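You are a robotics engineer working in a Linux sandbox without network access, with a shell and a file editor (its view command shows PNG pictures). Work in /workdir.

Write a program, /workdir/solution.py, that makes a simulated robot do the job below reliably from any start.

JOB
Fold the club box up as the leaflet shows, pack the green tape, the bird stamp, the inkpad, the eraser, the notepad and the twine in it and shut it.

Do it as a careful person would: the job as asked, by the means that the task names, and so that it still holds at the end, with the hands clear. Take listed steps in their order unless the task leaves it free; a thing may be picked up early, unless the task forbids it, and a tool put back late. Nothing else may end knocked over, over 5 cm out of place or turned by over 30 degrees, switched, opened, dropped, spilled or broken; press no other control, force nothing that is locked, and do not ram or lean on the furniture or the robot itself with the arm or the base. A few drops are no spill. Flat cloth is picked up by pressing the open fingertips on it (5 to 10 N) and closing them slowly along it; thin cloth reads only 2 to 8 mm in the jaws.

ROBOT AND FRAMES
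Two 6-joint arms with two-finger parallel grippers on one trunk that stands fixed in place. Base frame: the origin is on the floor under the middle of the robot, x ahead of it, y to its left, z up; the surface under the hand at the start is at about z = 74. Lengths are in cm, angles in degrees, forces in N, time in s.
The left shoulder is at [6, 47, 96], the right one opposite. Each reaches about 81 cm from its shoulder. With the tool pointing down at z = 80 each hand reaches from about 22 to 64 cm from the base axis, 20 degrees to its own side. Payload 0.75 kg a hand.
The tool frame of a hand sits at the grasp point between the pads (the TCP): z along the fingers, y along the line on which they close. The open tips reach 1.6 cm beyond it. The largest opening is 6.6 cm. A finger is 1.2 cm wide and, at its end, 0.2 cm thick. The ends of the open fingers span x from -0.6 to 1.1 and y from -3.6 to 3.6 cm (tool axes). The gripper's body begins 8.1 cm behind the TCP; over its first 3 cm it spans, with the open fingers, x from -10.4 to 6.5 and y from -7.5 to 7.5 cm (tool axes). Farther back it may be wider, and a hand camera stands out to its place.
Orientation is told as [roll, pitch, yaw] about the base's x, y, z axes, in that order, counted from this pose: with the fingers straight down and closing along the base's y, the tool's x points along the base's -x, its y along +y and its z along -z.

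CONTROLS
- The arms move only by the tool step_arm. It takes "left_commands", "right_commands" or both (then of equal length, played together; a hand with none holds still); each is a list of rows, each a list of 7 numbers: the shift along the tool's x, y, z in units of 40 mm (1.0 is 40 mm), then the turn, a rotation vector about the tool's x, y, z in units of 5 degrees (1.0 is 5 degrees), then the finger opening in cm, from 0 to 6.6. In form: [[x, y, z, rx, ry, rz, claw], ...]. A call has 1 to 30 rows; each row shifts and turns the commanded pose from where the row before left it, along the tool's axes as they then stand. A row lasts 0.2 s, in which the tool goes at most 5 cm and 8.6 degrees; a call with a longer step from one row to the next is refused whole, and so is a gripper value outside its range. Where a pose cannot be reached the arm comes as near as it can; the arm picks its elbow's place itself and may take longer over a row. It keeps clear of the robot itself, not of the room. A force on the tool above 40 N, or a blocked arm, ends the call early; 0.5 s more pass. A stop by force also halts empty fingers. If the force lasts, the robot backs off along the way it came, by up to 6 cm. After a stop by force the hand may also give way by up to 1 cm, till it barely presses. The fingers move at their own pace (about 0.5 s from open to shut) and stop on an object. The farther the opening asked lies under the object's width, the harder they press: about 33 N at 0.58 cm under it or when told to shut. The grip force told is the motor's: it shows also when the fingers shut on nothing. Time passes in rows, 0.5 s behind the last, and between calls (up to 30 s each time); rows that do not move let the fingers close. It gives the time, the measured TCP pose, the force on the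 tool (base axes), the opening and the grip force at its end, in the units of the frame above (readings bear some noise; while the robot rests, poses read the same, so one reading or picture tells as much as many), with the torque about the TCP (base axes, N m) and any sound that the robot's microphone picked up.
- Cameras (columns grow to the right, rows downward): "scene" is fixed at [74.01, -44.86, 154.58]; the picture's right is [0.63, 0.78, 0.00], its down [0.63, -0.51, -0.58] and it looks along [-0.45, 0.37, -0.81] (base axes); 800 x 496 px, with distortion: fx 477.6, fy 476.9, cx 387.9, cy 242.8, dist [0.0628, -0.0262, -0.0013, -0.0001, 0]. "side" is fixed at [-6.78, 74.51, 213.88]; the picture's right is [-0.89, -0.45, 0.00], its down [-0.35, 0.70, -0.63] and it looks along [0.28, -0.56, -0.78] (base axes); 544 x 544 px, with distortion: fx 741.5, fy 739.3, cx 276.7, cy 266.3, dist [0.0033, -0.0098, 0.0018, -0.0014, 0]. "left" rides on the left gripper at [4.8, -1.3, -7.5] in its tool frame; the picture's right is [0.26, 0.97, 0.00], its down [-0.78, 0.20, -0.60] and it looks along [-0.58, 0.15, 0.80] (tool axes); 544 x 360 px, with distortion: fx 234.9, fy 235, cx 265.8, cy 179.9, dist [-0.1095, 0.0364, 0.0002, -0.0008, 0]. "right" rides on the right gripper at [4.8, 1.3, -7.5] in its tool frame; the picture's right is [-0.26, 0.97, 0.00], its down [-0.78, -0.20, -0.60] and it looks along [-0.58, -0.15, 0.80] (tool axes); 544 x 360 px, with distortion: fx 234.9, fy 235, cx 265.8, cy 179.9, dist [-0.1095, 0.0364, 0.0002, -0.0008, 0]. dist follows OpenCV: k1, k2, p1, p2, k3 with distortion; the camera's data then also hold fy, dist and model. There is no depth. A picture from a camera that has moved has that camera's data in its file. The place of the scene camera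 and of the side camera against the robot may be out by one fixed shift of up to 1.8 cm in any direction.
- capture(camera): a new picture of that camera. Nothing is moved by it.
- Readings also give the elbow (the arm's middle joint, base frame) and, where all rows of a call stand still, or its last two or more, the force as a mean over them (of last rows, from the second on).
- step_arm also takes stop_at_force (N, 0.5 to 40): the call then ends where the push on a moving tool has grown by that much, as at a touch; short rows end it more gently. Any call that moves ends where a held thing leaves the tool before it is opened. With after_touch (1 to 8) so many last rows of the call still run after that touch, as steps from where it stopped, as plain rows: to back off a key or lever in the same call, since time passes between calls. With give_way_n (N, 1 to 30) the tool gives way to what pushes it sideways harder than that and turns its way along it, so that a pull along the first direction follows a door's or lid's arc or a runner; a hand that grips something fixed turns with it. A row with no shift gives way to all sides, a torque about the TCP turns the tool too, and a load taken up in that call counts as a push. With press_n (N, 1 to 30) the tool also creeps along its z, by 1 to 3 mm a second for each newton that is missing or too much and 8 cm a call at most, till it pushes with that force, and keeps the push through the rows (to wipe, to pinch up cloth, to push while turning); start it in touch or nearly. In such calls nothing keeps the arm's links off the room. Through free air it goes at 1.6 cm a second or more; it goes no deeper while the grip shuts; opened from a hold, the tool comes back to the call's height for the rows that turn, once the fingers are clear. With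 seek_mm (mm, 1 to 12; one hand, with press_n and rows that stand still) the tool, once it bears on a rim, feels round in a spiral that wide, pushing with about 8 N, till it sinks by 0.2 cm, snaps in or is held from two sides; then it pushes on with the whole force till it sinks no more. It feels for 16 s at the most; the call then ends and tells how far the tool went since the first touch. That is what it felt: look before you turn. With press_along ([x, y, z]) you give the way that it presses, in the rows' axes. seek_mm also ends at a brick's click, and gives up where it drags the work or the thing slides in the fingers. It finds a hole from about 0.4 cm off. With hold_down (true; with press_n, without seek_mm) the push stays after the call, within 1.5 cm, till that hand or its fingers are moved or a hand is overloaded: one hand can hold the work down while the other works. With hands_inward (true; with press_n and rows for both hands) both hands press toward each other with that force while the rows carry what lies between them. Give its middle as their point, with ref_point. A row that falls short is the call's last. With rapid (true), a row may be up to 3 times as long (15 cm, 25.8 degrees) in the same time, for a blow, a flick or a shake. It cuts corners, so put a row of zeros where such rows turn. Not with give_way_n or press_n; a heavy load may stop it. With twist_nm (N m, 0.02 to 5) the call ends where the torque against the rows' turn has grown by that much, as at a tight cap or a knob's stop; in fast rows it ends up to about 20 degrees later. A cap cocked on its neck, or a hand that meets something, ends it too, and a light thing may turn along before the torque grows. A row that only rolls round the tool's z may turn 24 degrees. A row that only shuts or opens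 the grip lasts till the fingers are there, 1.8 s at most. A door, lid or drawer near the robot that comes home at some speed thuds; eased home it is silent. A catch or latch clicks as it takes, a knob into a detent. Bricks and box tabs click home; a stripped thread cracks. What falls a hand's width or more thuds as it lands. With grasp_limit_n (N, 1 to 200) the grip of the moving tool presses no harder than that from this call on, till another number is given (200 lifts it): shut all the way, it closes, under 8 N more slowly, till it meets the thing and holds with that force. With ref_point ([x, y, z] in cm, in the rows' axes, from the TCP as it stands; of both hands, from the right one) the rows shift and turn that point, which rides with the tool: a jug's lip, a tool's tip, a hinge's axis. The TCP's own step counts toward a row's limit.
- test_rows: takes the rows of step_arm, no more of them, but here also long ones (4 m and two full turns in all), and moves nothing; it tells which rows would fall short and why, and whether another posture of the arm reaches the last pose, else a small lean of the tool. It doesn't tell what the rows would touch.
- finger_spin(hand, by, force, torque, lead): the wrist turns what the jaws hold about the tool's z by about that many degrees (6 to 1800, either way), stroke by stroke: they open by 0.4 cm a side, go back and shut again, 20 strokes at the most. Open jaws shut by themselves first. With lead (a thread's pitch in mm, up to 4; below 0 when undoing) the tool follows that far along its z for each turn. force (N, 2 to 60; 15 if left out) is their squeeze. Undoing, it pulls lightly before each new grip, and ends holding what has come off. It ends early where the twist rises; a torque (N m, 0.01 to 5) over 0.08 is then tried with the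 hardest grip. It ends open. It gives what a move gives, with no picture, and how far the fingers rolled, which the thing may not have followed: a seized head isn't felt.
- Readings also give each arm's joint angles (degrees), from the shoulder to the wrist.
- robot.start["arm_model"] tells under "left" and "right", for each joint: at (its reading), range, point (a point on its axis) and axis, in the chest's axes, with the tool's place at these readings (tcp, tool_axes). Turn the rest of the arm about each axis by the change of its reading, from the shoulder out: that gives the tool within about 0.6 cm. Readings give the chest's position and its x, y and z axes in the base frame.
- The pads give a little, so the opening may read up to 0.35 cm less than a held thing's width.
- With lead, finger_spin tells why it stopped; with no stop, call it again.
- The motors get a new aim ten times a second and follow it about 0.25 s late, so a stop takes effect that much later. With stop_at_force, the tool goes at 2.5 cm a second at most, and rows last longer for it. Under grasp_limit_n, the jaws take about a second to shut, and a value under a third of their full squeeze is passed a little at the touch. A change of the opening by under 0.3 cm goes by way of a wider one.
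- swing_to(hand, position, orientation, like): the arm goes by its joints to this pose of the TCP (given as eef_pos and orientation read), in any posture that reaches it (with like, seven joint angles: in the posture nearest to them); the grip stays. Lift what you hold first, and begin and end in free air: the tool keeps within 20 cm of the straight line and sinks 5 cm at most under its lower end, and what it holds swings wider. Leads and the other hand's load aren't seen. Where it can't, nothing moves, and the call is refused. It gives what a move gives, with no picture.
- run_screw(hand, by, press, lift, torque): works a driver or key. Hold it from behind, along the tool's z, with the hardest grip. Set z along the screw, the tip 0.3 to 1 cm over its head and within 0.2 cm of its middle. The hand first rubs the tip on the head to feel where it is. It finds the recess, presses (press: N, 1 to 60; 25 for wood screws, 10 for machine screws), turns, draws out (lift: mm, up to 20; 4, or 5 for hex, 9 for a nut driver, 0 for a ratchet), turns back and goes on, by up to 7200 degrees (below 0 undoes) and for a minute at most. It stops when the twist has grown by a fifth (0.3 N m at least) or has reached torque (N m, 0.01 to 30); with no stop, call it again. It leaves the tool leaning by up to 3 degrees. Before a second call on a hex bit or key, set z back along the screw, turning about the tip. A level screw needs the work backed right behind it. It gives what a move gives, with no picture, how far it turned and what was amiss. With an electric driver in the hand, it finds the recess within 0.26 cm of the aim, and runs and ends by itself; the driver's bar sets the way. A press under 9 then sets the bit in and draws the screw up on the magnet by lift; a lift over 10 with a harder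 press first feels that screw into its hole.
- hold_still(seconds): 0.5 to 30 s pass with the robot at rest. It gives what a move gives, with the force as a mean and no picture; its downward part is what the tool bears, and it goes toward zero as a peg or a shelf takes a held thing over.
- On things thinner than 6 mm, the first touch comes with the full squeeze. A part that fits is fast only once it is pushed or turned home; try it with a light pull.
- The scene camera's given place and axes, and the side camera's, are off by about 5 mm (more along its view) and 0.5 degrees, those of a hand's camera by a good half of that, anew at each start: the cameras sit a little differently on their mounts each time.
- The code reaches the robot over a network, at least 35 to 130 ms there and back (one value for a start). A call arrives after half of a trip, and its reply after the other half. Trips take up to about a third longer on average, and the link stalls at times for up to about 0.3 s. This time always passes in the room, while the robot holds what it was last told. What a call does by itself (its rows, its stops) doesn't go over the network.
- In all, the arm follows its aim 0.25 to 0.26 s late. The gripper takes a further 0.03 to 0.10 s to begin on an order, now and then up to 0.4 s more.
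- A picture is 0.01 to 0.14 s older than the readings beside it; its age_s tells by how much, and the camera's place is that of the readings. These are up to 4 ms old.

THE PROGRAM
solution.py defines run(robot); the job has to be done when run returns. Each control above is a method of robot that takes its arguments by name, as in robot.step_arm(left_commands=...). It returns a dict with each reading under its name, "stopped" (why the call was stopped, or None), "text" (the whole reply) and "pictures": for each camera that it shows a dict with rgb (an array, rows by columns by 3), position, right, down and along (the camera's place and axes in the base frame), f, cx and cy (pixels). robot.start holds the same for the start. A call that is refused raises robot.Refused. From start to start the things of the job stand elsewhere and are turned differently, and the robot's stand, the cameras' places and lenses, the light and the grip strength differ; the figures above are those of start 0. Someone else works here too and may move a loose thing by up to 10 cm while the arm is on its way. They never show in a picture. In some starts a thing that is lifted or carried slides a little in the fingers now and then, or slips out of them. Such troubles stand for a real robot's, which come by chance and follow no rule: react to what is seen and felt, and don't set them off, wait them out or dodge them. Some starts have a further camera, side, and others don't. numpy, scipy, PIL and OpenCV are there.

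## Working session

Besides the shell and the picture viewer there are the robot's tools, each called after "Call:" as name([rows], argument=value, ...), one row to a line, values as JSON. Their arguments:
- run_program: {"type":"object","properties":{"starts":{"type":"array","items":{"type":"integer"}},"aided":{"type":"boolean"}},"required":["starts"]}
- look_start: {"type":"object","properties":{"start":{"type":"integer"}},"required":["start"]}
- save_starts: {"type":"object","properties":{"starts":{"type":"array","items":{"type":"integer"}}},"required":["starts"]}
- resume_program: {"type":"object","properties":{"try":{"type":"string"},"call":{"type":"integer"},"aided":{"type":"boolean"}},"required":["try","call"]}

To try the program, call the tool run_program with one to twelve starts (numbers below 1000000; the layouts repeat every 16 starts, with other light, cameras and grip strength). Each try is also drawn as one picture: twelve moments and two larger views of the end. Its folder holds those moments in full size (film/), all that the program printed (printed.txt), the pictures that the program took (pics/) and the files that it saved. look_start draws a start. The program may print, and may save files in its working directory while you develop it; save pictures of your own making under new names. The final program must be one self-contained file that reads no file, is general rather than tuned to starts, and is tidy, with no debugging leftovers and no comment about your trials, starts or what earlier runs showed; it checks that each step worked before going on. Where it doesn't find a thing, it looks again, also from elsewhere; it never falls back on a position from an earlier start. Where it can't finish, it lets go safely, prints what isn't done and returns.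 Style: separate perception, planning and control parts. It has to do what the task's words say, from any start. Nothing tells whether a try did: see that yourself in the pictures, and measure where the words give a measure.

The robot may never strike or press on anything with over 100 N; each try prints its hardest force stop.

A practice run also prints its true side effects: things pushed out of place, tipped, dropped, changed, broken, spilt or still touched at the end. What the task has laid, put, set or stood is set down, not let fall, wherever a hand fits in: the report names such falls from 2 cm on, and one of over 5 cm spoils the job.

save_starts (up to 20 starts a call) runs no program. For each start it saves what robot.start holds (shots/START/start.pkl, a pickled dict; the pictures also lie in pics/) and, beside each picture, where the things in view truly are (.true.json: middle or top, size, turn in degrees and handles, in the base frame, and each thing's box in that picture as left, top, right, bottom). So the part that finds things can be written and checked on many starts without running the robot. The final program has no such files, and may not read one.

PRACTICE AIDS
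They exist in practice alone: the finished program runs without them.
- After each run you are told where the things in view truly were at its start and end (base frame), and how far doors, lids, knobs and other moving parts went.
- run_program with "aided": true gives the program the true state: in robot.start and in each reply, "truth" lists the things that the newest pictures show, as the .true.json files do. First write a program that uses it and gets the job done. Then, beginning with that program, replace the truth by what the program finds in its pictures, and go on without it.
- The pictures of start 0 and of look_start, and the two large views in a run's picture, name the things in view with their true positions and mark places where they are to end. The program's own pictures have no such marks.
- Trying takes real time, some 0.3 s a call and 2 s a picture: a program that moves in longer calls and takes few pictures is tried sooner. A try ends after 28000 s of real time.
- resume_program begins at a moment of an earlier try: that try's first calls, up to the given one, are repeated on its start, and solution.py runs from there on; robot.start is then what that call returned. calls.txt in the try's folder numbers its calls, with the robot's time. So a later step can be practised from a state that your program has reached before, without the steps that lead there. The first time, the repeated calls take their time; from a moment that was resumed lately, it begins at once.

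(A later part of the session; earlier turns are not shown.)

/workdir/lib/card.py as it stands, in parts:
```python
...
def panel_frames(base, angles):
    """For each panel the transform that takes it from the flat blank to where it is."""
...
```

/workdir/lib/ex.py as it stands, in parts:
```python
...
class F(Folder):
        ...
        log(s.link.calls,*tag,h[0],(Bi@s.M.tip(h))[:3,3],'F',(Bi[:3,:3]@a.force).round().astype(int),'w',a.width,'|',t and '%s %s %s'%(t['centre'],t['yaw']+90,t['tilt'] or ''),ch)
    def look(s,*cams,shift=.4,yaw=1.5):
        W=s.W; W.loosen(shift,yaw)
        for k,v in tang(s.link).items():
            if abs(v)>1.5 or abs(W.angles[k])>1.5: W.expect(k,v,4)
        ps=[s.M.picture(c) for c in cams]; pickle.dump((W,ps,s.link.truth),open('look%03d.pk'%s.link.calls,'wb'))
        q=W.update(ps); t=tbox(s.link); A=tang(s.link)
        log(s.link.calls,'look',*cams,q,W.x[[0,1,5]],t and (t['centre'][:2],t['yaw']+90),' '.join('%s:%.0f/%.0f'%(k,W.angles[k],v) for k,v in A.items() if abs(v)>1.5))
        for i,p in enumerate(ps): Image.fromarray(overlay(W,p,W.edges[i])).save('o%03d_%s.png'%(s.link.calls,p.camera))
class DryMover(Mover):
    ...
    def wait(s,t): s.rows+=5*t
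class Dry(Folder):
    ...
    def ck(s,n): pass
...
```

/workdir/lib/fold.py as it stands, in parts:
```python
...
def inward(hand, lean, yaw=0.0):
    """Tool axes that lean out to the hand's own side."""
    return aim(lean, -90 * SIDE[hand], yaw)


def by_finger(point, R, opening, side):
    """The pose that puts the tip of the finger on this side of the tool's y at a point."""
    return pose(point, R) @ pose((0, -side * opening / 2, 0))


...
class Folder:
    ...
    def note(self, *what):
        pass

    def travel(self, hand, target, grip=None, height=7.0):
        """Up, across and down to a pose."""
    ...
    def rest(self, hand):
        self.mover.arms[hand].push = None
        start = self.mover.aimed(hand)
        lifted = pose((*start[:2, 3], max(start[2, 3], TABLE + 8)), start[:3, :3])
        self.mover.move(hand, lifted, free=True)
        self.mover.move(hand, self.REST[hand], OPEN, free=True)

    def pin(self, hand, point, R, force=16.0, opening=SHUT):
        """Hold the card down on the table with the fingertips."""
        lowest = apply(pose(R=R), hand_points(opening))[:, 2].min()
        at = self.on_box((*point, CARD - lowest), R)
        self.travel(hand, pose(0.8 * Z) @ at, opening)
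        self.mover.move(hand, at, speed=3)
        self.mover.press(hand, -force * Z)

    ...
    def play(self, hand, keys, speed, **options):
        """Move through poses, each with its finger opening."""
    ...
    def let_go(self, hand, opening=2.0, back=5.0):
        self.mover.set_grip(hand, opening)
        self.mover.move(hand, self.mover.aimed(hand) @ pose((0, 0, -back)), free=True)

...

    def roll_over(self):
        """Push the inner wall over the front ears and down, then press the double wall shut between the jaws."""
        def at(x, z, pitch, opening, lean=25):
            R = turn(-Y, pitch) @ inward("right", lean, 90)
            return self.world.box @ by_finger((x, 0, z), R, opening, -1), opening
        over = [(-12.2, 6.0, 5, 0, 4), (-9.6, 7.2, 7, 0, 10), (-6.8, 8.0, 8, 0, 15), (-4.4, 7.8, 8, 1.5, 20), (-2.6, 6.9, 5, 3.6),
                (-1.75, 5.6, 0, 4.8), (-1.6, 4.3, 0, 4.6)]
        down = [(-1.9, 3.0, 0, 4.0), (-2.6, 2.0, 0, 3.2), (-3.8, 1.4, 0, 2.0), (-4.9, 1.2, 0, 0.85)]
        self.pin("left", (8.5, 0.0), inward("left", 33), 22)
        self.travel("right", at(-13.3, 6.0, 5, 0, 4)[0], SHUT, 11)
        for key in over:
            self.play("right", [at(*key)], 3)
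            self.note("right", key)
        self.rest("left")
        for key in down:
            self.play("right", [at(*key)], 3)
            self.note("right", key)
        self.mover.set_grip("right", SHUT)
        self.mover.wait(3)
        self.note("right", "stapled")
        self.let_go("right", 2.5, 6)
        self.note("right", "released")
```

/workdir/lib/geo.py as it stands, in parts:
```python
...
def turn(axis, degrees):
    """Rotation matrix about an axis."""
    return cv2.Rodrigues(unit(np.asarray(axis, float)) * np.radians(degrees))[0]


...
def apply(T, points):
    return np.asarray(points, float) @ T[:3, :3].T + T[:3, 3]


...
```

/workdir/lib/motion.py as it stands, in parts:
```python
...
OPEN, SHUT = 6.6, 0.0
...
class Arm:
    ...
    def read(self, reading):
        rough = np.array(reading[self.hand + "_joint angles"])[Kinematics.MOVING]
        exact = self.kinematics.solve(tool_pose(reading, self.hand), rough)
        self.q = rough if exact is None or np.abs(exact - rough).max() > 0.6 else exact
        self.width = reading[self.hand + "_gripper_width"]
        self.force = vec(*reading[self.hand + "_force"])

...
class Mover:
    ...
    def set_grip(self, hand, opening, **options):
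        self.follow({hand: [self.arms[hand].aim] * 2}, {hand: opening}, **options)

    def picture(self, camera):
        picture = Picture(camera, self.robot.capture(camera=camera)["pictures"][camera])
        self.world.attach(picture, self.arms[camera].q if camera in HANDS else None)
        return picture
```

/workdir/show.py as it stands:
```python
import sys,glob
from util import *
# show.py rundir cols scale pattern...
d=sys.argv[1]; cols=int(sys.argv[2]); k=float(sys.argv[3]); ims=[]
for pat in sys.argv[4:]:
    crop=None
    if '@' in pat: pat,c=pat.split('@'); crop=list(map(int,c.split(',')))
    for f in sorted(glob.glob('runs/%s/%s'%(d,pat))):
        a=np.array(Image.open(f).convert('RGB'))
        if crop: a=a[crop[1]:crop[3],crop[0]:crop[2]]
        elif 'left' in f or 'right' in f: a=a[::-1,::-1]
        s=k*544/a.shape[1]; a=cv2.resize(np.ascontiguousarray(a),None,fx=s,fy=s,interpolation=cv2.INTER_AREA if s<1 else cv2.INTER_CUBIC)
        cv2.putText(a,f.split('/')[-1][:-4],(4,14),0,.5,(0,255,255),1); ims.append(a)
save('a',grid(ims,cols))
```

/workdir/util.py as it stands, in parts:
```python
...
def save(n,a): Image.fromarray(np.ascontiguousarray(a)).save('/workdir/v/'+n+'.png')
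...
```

```bash
cd /workdir; cat runs/022_start5/log.txt
```

```text
208 pinched r [5.5  6.06 2.71] F [0 0 0] w 0.17 | [35.0, -6.2, 74.2] -5.0  back ear+=88 side+=81 front ear+=87 back ear-=87
209 tipped r [5.6  6.51 3.02] F [ 6  3 -7] w 0.17 | [35.0, -7.9, 80.1] -5.0 30 side+=84
217 pinched l [-12.94   6.81   0.19] F [2 1 2] w 0.17 | [35.0, -7.8, 80.0] -5.0 32 side+=83 inner=2 top=2 front=-3
218 raised 34.5 l [-12.01   6.85   4.28] F [-4 -1 -6] w 0.2 | [35.2, -8.1, 80.2] -5.0 32 back=3 inner=8 top=9 front=17
219 raised 63.25 l [-9.61  6.62  6.83] F [-7  7  0] w 0.2 | [35.5, -8.1, 80.1] -4.0 33 front=45
220 raised 92.0 l [-5.87  6.69  8.02] F [-7  5  1] w 0.2 | [35.6, -8.0, 79.9] -4.0 33 back=1 front=79
222 held l [-4.53  7.19  8.3 ] F [ 2 -2  4] w 0.2 | [35.0, -7.9, 80.2] -5.0 32 front ear+=89 inner=14 top=12 front=88
225 out l [-8.97 15.84  5.66] F [ 5 -5  0] w 2.98 | [35.2, -7.9, 80.2] -4.0 32 front ear+=87 front=49
228 down r [5.68 4.95 7.57] F [ 6  9 -2] w 1.98 | [35.3, -6.5, 74.2] -3.0  side+=80
235 look scene left right 0.9 [35.16 -6.62 -3.43] ([35.3, -6.5], -3.0) side-:82/80 side+:80/80 front ear+:88/87
CK d 235
246 (-12.2, 6.0, 5, 0, 4) r [-12.39  -0.36   5.9 ] F [-2 -8  1] w 0.0 | [35.4, -6.8, 74.1] -3.0  inner=1 top=1 front ear-=87
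247 (-9.6, 7.2, 7, 0, 10) r [-9.91 -0.12  7.47] F [0 7 1] w 0.0 | [35.4, -6.8, 74.1] -3.0  front=63
248 (-6.8, 8.0, 8, 0, 15) r [-7.    0.01  8.35] F [ 0  6 -2] w 0.0 | [35.4, -6.8, 74.1] -3.0  inner=3 top=4 front=79
249 (-4.4, 7.8, 8, 1.5, 20) r [-5.43  0.07  8.12] F [0 7 0] w 1.45 | [35.4, -6.8, 74.1] -3.0  inner=6 top=8 front=91 front ear-=93
250 (-2.6, 6.9, 5, 3.6) r [-4.7   0.19  7.21] F [-3  0  8] w 3.52 | [35.4, -6.8, 74.1] -3.0  inner=13 top=27 front=95 front ear-=120
251 (-1.75, 5.6, 0, 4.8) r [-4.3   0.18  6.12] F [-5 -3  5] w 4.78 | [35.4, -6.8, 74.1] -3.0  top=51 front ear-=128
252 (-1.6, 4.3, 0, 4.6) r [-3.88  0.38  5.75] F [-10 -12  22] w 4.47 | [35.4, -6.7, 74.1] -4.0  top=54 inner=15 front=97 front ear-=131
255 (-1.9, 3.0, 0, 4.0) r [-3.14  0.66  5.43] F [-4 -9 25] w 3.92 | [35.9, -6.4, 74.1] -4.0  top=60 front ear-=128 front ear+=127 side-=79
256 (-2.6, 2.0, 0, 3.2) r [-2.75  0.94  5.37] F [ -1 -12  32] w 3.2 | [36.0, -6.2, 74.1] -4.0  
ERR [('run', 63), ('run', 8), ('roll_over', 249), ('play', 184), ('follow', 118), ('_call', 147)] motion.Trouble: stopped in row 2 (right hand): the force on the tool passed its limit at 50 N (the readings are from after the stop); the commanded pose is now the measured one
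```

```bash
cd /workdir; cut -c1-170 runs/015_start0/log.txt; python show.py 022_start5 2 1.2 'o235_[sl]*' 'film/11*' 'film/10*'
```

```text
65 start r [  0.01 -13.35   7.24] F [ 6.  1. -5.] w 2.95 | [38.8, -12.6, 74.1] -83.0 side-=69.6
67 (140, 0) r [ 0.14 -5.72  3.43] F [-6. -6.  8.] w 1.94 | [38.8, -12.6, 74.1] -83.0 side-=136.2
68   back r [ -0.04 -10.97   3.77] F [1. 0. 2.] w 1.98 | [38.8, -12.6, 74.1] -83.0 side-=73.2
69   3s r [ -0.04 -10.97   3.77] F [1. 0. 2.] w 1.98 | [38.8, -12.6, 74.1] -83.0 side-=73.2
70 (140, 20) r [ 0.13 -5.71  3.44] F [-7. -5.  8.] w 1.94 | [38.7, -12.6, 74.1] -83.0 side-=135.9
71   held r [ 0.13 -5.71  3.44] F [-7. -5.  8.] w 1.94 | [38.8, -12.5, 74.1] -83.0 side-=139.1
72   back r [ -0.07 -10.98   3.68] F [-0.  1.  2.] w 1.98 | [38.8, -12.5, 74.1] -83.0 side-=82.8
73   3s r [ -0.07 -10.98   3.68] F [-0.  1.  2.] w 1.98 | [38.8, -12.5, 74.1] -83.0 side-=82.8
74 (140, 0) r [ 0.14 -5.74  3.39] F [-7. -6.  8.] w 1.94 | [38.8, -12.5, 74.1] -83.0 side-=135.6
75   back r [ -0.05 -10.97   3.7 ] F [0. 1. 2.] w 1.98 | [38.8, -12.5, 74.1] -83.0 side-=82.8
76   3s r [ -0.05 -10.97   3.7 ] F [0. 1. 2.] w 1.98 | [38.8, -12.5, 74.1] -83.0 side-=82.8
77 (155, 0) r [ 0.13 -5.33  3.06] F [-16. -14.  19.] w 1.91 | [38.8, -12.5, 74.1] -83.0 side-=143.5
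78   back r [  0.06 -11.01   3.74] F [1. 1. 3.] w 1.98 | [38.8, -12.5, 74.1] -83.0 side-=84.1
79   3s r [  0.06 -11.01   3.74] F [1. 1. 3.] w 1.98 | [38.8, -12.5, 74.1] -83.0 side-=84.1
80 (168, 0) r [ 0.24 -5.08  2.68] F [-17. -17.  26.] w 1.87 | [38.8, -12.4, 74.1] -83.0 side-=149.8
81   back r [  0.01 -10.99   3.73] F [1. 1. 2.] w 1.98 | [38.9, -12.4, 74.1] -83.0 side-=86.8
82   3s r [  0.01 -10.99   3.73] F [1. 1. 2.] w 1.98 | [38.9, -12.4, 74.1] -83.0 side-=86.8
83 (174, 0) r [ 0.11 -4.79  2.05] F [-16. -13.  23.] w 1.87 | [38.9, -12.4, 74.1] -83.0 side-=160.9
84   back r [ -0.04 -10.93   3.68] F [2. 1. 2.] w 1.98 | [38.9, -12.4, 74.1] -83.0 side-=90.4
85   3s r [ -0.04 -10.93   3.68] F [2. 1. 2.] w 1.98 | [38.9, -12.4, 74.1] -83.0 side-=90.4
86 (176, 10) r [ 0.1  -4.85  1.98] F [-19. -15.  27.] w 1.84 | [38.9, -12.3, 74.1] -83.0 side-=161.4
87   held r [ 0.1  -4.85  1.98] F [-19. -15.  27.] w 1.84 | [39.0, -12.2, 74.1] -82.0 side-=161.4
88   back r [ -0.12 -11.01   3.56] F [1. 0. 3.] w 1.98 | [39.0, -12.2, 74.1] -82.0 side-=96.4
89   3s r [ -0.12 -11.01   3.56] F [1. 0. 3.] w 1.98 | [39.0, -12.2, 74.1] -82.0 side-=96.4
90   30s r [ -0.12 -11.01   3.56] F [1. 0. 3.] w 1.98 | [39.0, -12.3, 74.1] -82.0 side-=96.4
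91   60s r [ -0.12 -11.01   3.56] F [1. 0. 3.] w 1.98 | [39.0, -12.3, 74.1] -82.0 side-=96.4
```

View /workdir/v/a.png

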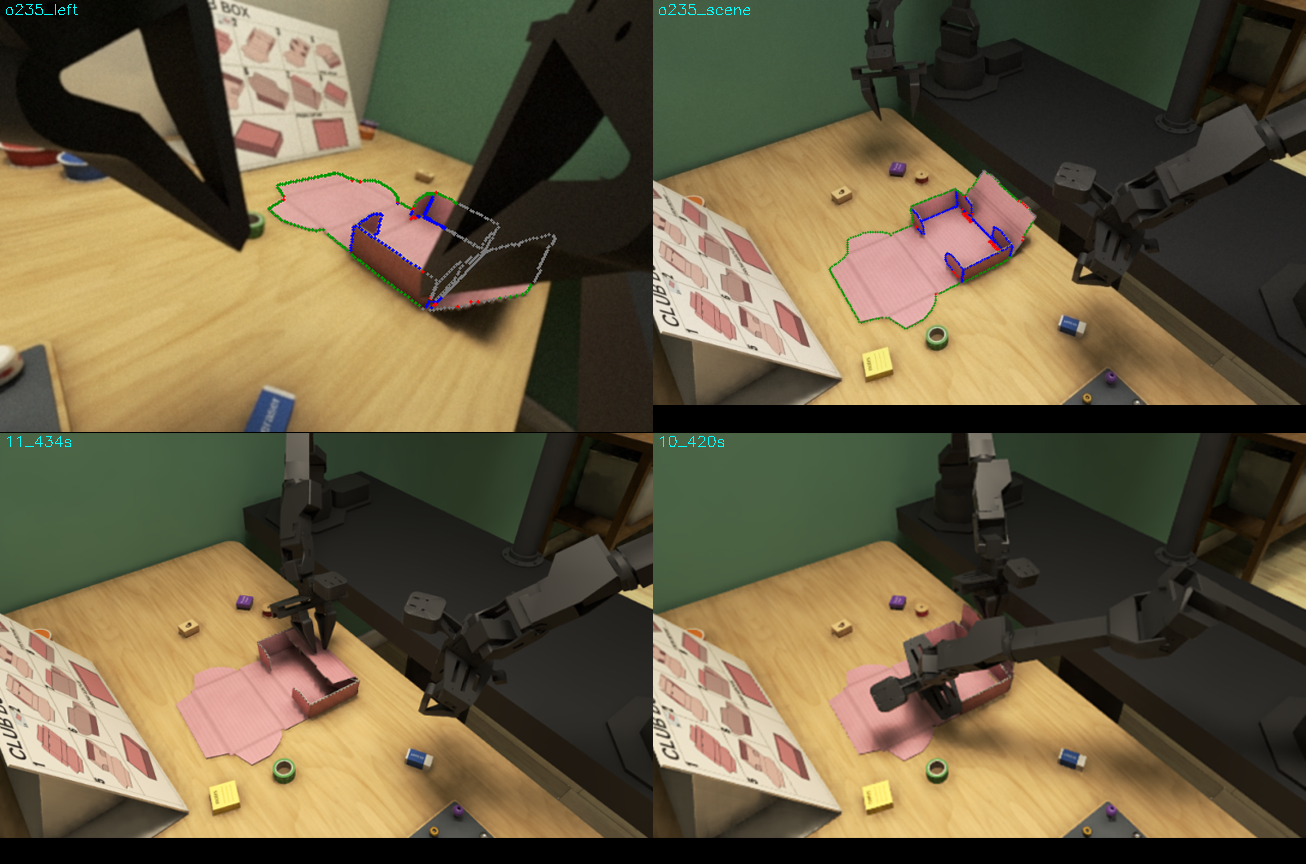

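```bash
cd /workdir; python - <<'E'
s=open('lib/fold.py').read()
a=s.index('    def roll_over')
s=s[:a]+'''    def roll_over(self, radius=3.3):
        """Push the inner wall over the front ears and down, then press the double wall shut between the jaws."""
        def at(front, roll, off=0.0):
            top = min(90, 0.66 * roll)
            frame = panel_frames(np.eye(4), {"front": front, "top": top, "inner": roll - top})["inner"]
            point = apply(frame, (-HALF_X - WALL - WALL_TOP - radius, 0, -off))
            lean = np.interp(front + roll, (55, 130), (4, 20))
            point += (-0.3 * max(0, np.cos(np.radians(roll))), 0, 0.47 * np.sin(np.radians(lean)))
            outside = np.interp(roll, (70, 120), (-6.6, -5.8))
            opening = np.interp(roll, (10, 60), (0, 1)) * (point[0] - outside)
            R = turn(-Y, np.interp(roll, (0, 70), (7, 0))) @ inward("right", lean, 90)
            return self.world.box @ by_finger(point, R, opening, -1), opening
        self.pin("left", (8.5, 0.0), inward("left", 33), 22)
        self.travel("right", at(50, 0, 2.2)[0], SHUT, 11)
        self.play("right", [at(50, 0, 1.6), at(62, 0, 1.0), at(74, 0, 0.4), at(86, 0)], 4)
        for roll in (20, 40, 60, 80, 100):
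            self.play("right", [at(84, roll - 10), at(84, roll)], 3)
            self.note("right", roll)
        self.rest("left")
        for front, roll in ((86, 120), (89, 140), (90, 160), (90, 178)):
            self.play("right", [at(front, roll - 10), at(front, roll)], 3)
            self.note("right", roll)
        self.mover.set_grip("right", SHUT)
        self.mover.wait(3)
        self.note("right", "stapled")
        self.let_go("right", 2.5, 6)
        self.note("right", "released")
'''
open('lib/fold.py','w').write(s)
s=open('lib/ex.py').read()
s=s.replace("    def look(s,*cams,shift=.4","""    def snap(s,*cams):
        for c in cams: Image.fromarray(s.M.picture(c).rgb).save('s%03d_%s.png'%(s.link.calls,c))
    def look(s,*cams,shift=.4""")
open('lib/ex.py','w').write(s)
E
cat > solution.py <<'E'
import sys; sys.path[:0]=['/workdir/lib']
from ex import *
@guard
def run(robot):
    f=F(robot,'022_start5/d'); M=f.M; B=f.on_box; W=f.W
    f.roll_over(); f.rest('right'); f.look('scene','left','right')
    f.ck('e')
E
```

```text
(no output)
```

Call:
resume_program(try="022_start5", call=235, aided=true)

```text
start 5: the program ran to its end; ended at 434 s after 21 calls; force stops 1, the hardest at 43 N; side effects: club box inner is still touched; picture: runs/023_start5/film.png
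truly, at the start (base frame, cm): club box middle [34.8, -8.9, 74.1], turned -97.0 degrees; green tape middle [51.4, 9.8, 74.9], turned 176.0 degrees; club box inside top [34.9, -8.9, 74.3], turned -97.0 degrees; bird stamp middle [48.2, -32.4, 75.0], turned -174.0 degrees; inkpad middle [33.7, -33.4, 74.9], turned -136.0 degrees; eraser middle [32.4, 21.2, 74.8], turned -60.0 degrees; notepad middle [61.3, 8.1, 74.8], turned -108.0 degrees; twine middle [30.8, -27.5, 75.0], turned -108.0 degrees; club box left side middle [36.1, 2.4, 74.1], turned to 0.0 degrees (shut 90.0, open 0.0); club box left front ear middle [28.0, 3.4, 74.1], turned to -0.0 degrees (shut 90.0, open 0.0); club box right back ear middle [41.2, -21.2, 74.1], turned to 0.0 degrees (shut 90.0, open 0.0); club box left back ear middle [43.9, 1.5, 74.1], turned to 0.0 degrees (shut 90.0, open 0.0); club box right lid wing middle [49.0, -21.0, 74.1], turned to 0.0 degrees (shut 90.0, open 0.0); club box right side middle [33.4, -20.3, 74.1], turned to 0.0 degrees (shut 90.0, open 0.0); club box front wall middle [26.9, -8.0, 74.1], turned to -0.0 degrees (shut 90.0, open 0.0); club box wall top middle [24.3, -7.7, 74.1], turned to -0.0 degrees (shut 90.0, open 0.0)
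truly, at the end (base frame, cm): club box middle [36.0, -6.1, 74.1], turned -94.0 degrees; green tape middle [51.4, 9.8, 74.9], turned 176.0 degrees; club box inside top [36.2, -6.1, 74.3], turned -94.0 degrees; bird stamp middle [48.2, -32.4, 75.0], turned -174.0 degrees; inkpad middle [33.7, -33.4, 74.9], turned -136.0 degrees; eraser middle [32.4, 21.2, 74.8], turned -60.0 degrees; notepad middle [61.3, 8.1, 74.8], turned -108.0 degrees; twine middle [30.8, -27.5, 75.0], turned -108.0 degrees; club box inner wall middle [33.3, -5.9, 79.0], turned to 8.9 degrees (shut 90.0, open 0.0); club box wall top middle [30.8, -5.8, 78.7], turned to 75.9 degrees (shut 90.0, open 0.0); club box front wall middle [30.4, -5.7, 76.4], turned to 91.1 degrees (shut 90.0, open 0.0); club box right front ear middle [31.6, -12.7, 76.6], turned to 119.8 degrees (shut 90.0, open 0.0); club box left front ear middle [32.6, 1.0, 76.6], turned to 120.2 degrees (shut 90.0, open 0.0); club box right side middle [35.3, -15.5, 76.4], turned to 84.7 degrees (shut 90.0, open 0.0); club box left side middle [36.6, 3.2, 76.4], turned to 84.6 degrees (shut 90.0, open 0.0); club box right back ear middle [41.0, -13.3, 76.6], turned to 87.1 degrees (shut 90.0, open 0.0)
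truly, parts that move: club box left side turns from 90 (shut) to 0 (open) degrees: 0 at the start, 0 to 84.6 on the way, 84.6 at the end; club box left front ear turns from 90 (shut) to 0 (open) degrees: -0 at the start, -0 to 122.6 on the way, 120.2 at the end; club box right back ear turns from 90 (shut) to 0 (open) degrees: 0 at the start, 0 to 87.4 on the way, 87.1 at the end; club box left back ear turns from 90 (shut) to 0 (open) degrees: 0 at the start, 0 to 89.2 on the way, 86.8 at the end; club box right lid wing turns from 90 (shut) to 0 (open) degrees: 0 at the start, 0 to 1.5 on the way, 1.4 at the end; club box right side turns from 90 (shut) to 0 (open) degrees: 0 at the start, 0 to 84.7 on the way, 84.7 at the end; club box front wall turns from 90 (shut) to 0 (open) degrees: -0 at the start, -3.3 to 95.5 on the way, 91.1 at the end; club box wall top turns from 90 (shut) to 0 (open) degrees: -0 at the start, -0 to 75.9 on the way, 75.9 at the end
```

```bash
cd /workdir; cat runs/023_start5/log.txt
```

```text
247 20 r [-5.86  0.03  8.88] F [ 1  8 -1] w 0.2 | [35.3, -6.7, 74.1] -3.0  inner=4 top=4 back ear+=87 front=87 back ear-=87 front ear-=89
248 40 r [-5.22  0.02  8.37] F [-1  1  6] w 1.32 | [35.3, -6.7, 74.1] -3.0  inner=8 top=9 front=91 front ear-=93
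249 60 r [-5.2   0.11  7.75] F [-5 -2  8] w 3.25 | [35.3, -6.7, 74.1] -3.0  inner=12 top=17 front=94 front ear-=112
250 80 r [-4.6   0.16  6.56] F [-5 -4  6] w 3.85 | [35.3, -6.7, 74.1] -3.0  top=41 front ear-=120
251 100 r [-4.05  0.22  5.79] F [-6 -7 15] w 3.8 | [35.3, -6.7, 74.1] -3.0  top=56 front ear-=124 front ear+=118
254 120 r [-3.27  0.49  5.44] F [-2 -4 18] w 3.42 | [35.9, -6.5, 74.1] -4.0  top=64 front ear-=122 front ear+=121 side-=80 side+=81
255 140 r [-3.05  0.83  5.22] F [ -2 -10  30] w 2.85 | [35.9, -6.2, 74.1] -4.0  top=67 side-=82 side+=82
ERR [('run', 63), ('run', 6), ('roll_over', 254), ('play', 184), ('follow', 118), ('_call', 147)] motion.Trouble: stopped in row 2 (right hand): the force on the tool passed its limit at 43 N (the readings are from after the stop); the commanded pose is now the measured one
```

```bash
cd /workdir; ls; ls lib; wc -l lib/*.py; cat lib/geo.py lib/card.py lib/kin.py
```

```text
__pycache__
cal.pk
dev0.py
lib
pics
runs
shots
show.py
solution.py
start0
t1.py
t10.py
t11.py
t12.py
t13.py
t2.py
t3.py
t4.py
t5.py
t6.py
t7.py
t8.py
t9.py
util.py
v
__pycache__
card.py
dev.py
ex.py
fold.py
geo.py
kin.py
motion.py
shape.py
vision.py
world.py
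   97 lib/card.py
   92 lib/dev.py
   49 lib/ex.py
  260 lib/fold.py
   72 lib/geo.py
   44 lib/kin.py
  181 lib/motion.py
   75 lib/shape.py
  165 lib/vision.py
  170 lib/world.py
 1205 total
import numpy as np
import cv2
from scipy.spatial.transform import Rotation as Rot

# ---------------------------------------------------------------------------------------------
# Geometry
# ---------------------------------------------------------------------------------------------
X, Y, Z = np.eye(3)
TOOL_DOWN = np.diag([-1.0, 1.0, -1.0])


def vec(*values):
    return np.array(values, float)


def unit(v):
    return v / np.linalg.norm(v)


def turn(axis, degrees):
    """Rotation matrix about an axis."""
    return cv2.Rodrigues(unit(np.asarray(axis, float)) * np.radians(degrees))[0]


def from_rotvec(degrees):
    return cv2.Rodrigues(np.radians(np.asarray(degrees, float)))[0]


def to_rotvec(R):
    return Rot.from_matrix(R).as_rotvec(degrees=True)


def pose(p=(0, 0, 0), R=None):
    T = np.eye(4)
    T[:3, 3] = p
    if R is not None:
        T[:3, :3] = R
    return T


def inverse(T):
    return pose(-T[:3, :3].T @ T[:3, 3], T[:3, :3].T)


def apply(T, points):
    return np.asarray(points, float) @ T[:3, :3].T + T[:3, 3]


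def about(point, axis, degrees):
    """Rigid turn about a line."""
    R = turn(axis, degrees)
    return pose(point - R @ point, R)


def blend(A, B, t):
    R = A[:3, :3] @ from_rotvec(t * to_rotvec(A[:3, :3].T @ B[:3, :3]))
    return pose((1 - t) * A[:3, 3] + t * B[:3, 3], R)


def gap(A, B):
    """Distance and angle between two poses."""
    return (np.linalg.norm(A[:3, 3] - B[:3, 3]),
            np.linalg.norm(to_rotvec(A[:3, :3].T @ B[:3, :3])))


def wrap(degrees):
    return (degrees + 180.0) % 360.0 - 180.0


def tool_pose(reading, hand):
    R = Rot.from_euler("xyz", reading[hand + "_orientation"], degrees=True).as_matrix()
    return pose(reading[hand + "_eef_pos"], R @ TOOL_DOWN)
from geo import *

# ---------------------------------------------------------------------------------------------
# The box: its blank in the box frame (x from the front wall to the lid, y to the left, z up)
# ---------------------------------------------------------------------------------------------
CARD = 0.15                       # thickness
HALF_X, HALF_Y = 5.67, 9.15       # the floor, to its creases
EAR_X, WALL, WALL_TOP, LID = 5.31, 4.5, 0.66, 10.28
WING_Y = 8.67


def mirrored(half):
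    return half + [(x, -y) for x, y in reversed(half)]


def make_panels():
    """name: (parent, point of the crease, axis of the fold, outline in the flat blank)."""
    x1, x2, x3, x4 = HALF_X + WALL, HALF_X + WALL + WALL_TOP, HALF_X + WALL + LID, 15.1
    panels = {
        "floor": (None, None, None, mirrored([(-HALF_X, HALF_Y), (-EAR_X, HALF_Y), (EAR_X, HALF_Y), (HALF_X, HALF_Y)])),
        "front": ("floor", (-HALF_X, 0), Y, mirrored([(-x1, 8.85), (-x1, HALF_Y), (-HALF_X, HALF_Y)])),
        "top": ("front", (-x1, 0), Y, mirrored([(-x2, 8.85), (-x1, 8.85)])),
        "inner": ("top", (-x2, 0), Y, mirrored([(-x4, 3.4), (-15.35, 3.5), (-15.35, 6.6), (-x4, 6.7), (-x4, 8.6), (-x2, 8.85)])),
        "back": ("floor", (HALF_X, 0), -Y, mirrored([(HALF_X, HALF_Y), (x1, HALF_Y), (x1, WING_Y)])),
        "lid": ("back", (x1, 0), -Y, mirrored([(x1, WING_Y), (10.5, WING_Y), (19.8, WING_Y), (x3, WING_Y), (x3, 8.25)])),
        "flap": ("lid", (x3, 0), -Y, mirrored([(x3, 8.25), (24.15, 7.1)])),
    }
    for s, tag in ((1, "+"), (-1, "-")):
        def sided(points):
            return [(x, s * y) for x, y in points]
        panels["side" + tag] = ("floor", (0, s * HALF_Y), s * X, sided(
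            [(-EAR_X, HALF_Y), (-EAR_X, 9.42), (-EAR_X, 13.5), (-EAR_X, 13.68), (EAR_X, 13.68), (EAR_X, 13.5), (EAR_X, 9.42), (EAR_X, HALF_Y)]))
        panels["front ear" + tag] = ("side" + tag, (-EAR_X, 0), Y, sided(
            [(-EAR_X, 9.42), (-11.13, 9.42), (-11.13, 12.55), (-9.05, 13.5), (-EAR_X, 13.5)]))
        panels["back ear" + tag] = ("side" + tag, (EAR_X, 0), -Y, sided(
            [(EAR_X, 9.42), (10.62, 9.42), (10.62, 12.5), (8.5, 13.5), (EAR_X, 13.5)]))
        panels["wing" + tag] = ("lid", (0, s * WING_Y), s * X, sided(
            [(10.5, WING_Y), (11.15, 10.02), (12.7, 11.35), (14.85, 12.43), (18.4, 12.43), (19.8, WING_Y)]))
    return panels


PANELS = make_panels()
NAMES = list(PANELS)
HINGES = NAMES[1:]
OUTLINES = {n: np.array([(x, y, CARD / 2) for x, y in p[3]]) for n, p in PANELS.items()}
SLOTS = [[(-5.17, s * 3.15), (-4.77, s * 3.15), (-4.77, s * 6.95), (-5.17, s * 6.95)] for s in (1, -1)]


def panel_frames(base, angles):
    """For each panel the transform that takes it from the flat blank to where it is."""
    frames = {"floor": base}
    for name in HINGES:
        parent, point, axis, _ = PANELS[name]
        frames[name] = frames[parent] @ about(vec(*point, CARD / 2), axis, angles.get(name, 0.0))
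    return frames


def inside(outline, points):
    """Which of the points (x, y) lie inside the outline."""
    a, b = outline[:, :2], np.roll(outline[:, :2], -1, 0)
    x, y = points[:, :1], points[:, 1:2]
    with np.errstate(divide="ignore", invalid="ignore"):
        crossing = ((a[:, 1] > y) != (b[:, 1] > y)) & (x < a[:, 0] + (y - a[:, 1]) * (b[:, 0] - a[:, 0]) / (b[:, 1] - a[:, 1]))
    return crossing.sum(1) % 2 == 1


def edge_samples(step=0.45):
    """Points along all edges: panel, point, outward normal, and the panel beyond a crease (or -1)."""
    rows = []
    loops = [(i, OUTLINES[n], 1) for i, n in enumerate(NAMES)]
    loops += [(0, np.array([(x, y, CARD / 2) for x, y in slot]), -1) for slot in SLOTS]
    for index, outline, sign in loops:
        for a, b in zip(outline, np.roll(outline, -1, 0)):
            length = np.linalg.norm(b - a)
            if length < 0.6:
                continue
            normal = np.cross(unit(b - a), Z)
            if inside(outline, ((a + b) / 2 + 0.02 * normal)[None])[0] == (sign > 0):
                normal = -normal
            count = max(1, int(length / step))
            for t in (np.arange(count) + 0.5) / count:
                point = a + t * (b - a)
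                beyond = [j for j, n in enumerate(NAMES)
                          if sign > 0 and j != index and inside(OUTLINES[n], (point + 0.03 * normal)[None])[0]]
                rows.append((index, point, normal, beyond[0] if beyond else -1))
    return [np.array(column) for column in zip(*rows)]


EDGE_PANEL, EDGE_POINT, EDGE_NORMAL, EDGE_BEYOND = edge_samples()


def carried_by(hinge):
    """Indices of the panels that turn with a crease."""
    return [NAMES.index(hinge)] + [i for n in HINGES if PANELS[n][0] == hinge for i in carried_by(n)]


CARRIED = {name: carried_by(name) for name in HINGES}
from geo import *


class Kinematics:
    """Forward and inverse kinematics of one arm, from the robot's own arm model."""
    MOVING = [0, 1, 3, 4, 5, 6]

    def __init__(self, model, chest):
        keep = self.MOVING
        self.at = np.array(model["at"])[keep]
        self.limits = np.array(model["range"])[keep]
        self.points = np.array(model["point"])[keep] + chest
        self.axes = np.array([unit(vec(*model["axis"][i])) for i in keep])
        u, _, vt = np.linalg.svd(np.array(model["tool_axes"]).T)
        self.tool = pose(np.array(model["tcp"]) + chest, u @ vt)
        self.shoulder = self.points[1]

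    def forward(self, q):
        """The tool's pose, and the point and axis of each joint."""
        T, points, axes = np.eye(4), [], []
        for point, axis, angle in zip(self.points, self.axes, q - self.at):
            points.append(apply(T, point))
            axes.append(T[:3, :3] @ axis)
            T = T @ about(point, axis, angle)
        return T @ self.tool, np.array(points), np.array(axes)

    def jacobian(self, q):
        """Shift (cm) and turn (degrees) of the tool per degree of each joint."""
        T, points, axes = self.forward(q)
        return T, np.vstack([np.radians(np.cross(axes, T[:3, 3] - points)).T, axes.T])

    def solve(self, target, q):
        """Joint angles for a pose, starting from q; None if it is out of reach."""
        q = np.array(q, float)
        weight = vec(1, 1, 1, 0.3, 0.3, 0.3)
        for _ in range(40):
            T, J = self.jacobian(q)
            error = weight * np.r_[target[:3, 3] - T[:3, 3], to_rotvec(target[:3, :3] @ T[:3, :3].T)]
            if np.linalg.norm(error) < 0.01:
                return q
            J = weight[:, None] * J
            step = J.T @ np.linalg.solve(J @ J.T + 1e-4 * np.eye(6), error)
            q = np.clip(q + step * min(1.0, 20.0 / np.abs(step).max()), *self.limits.T)
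        return None
```

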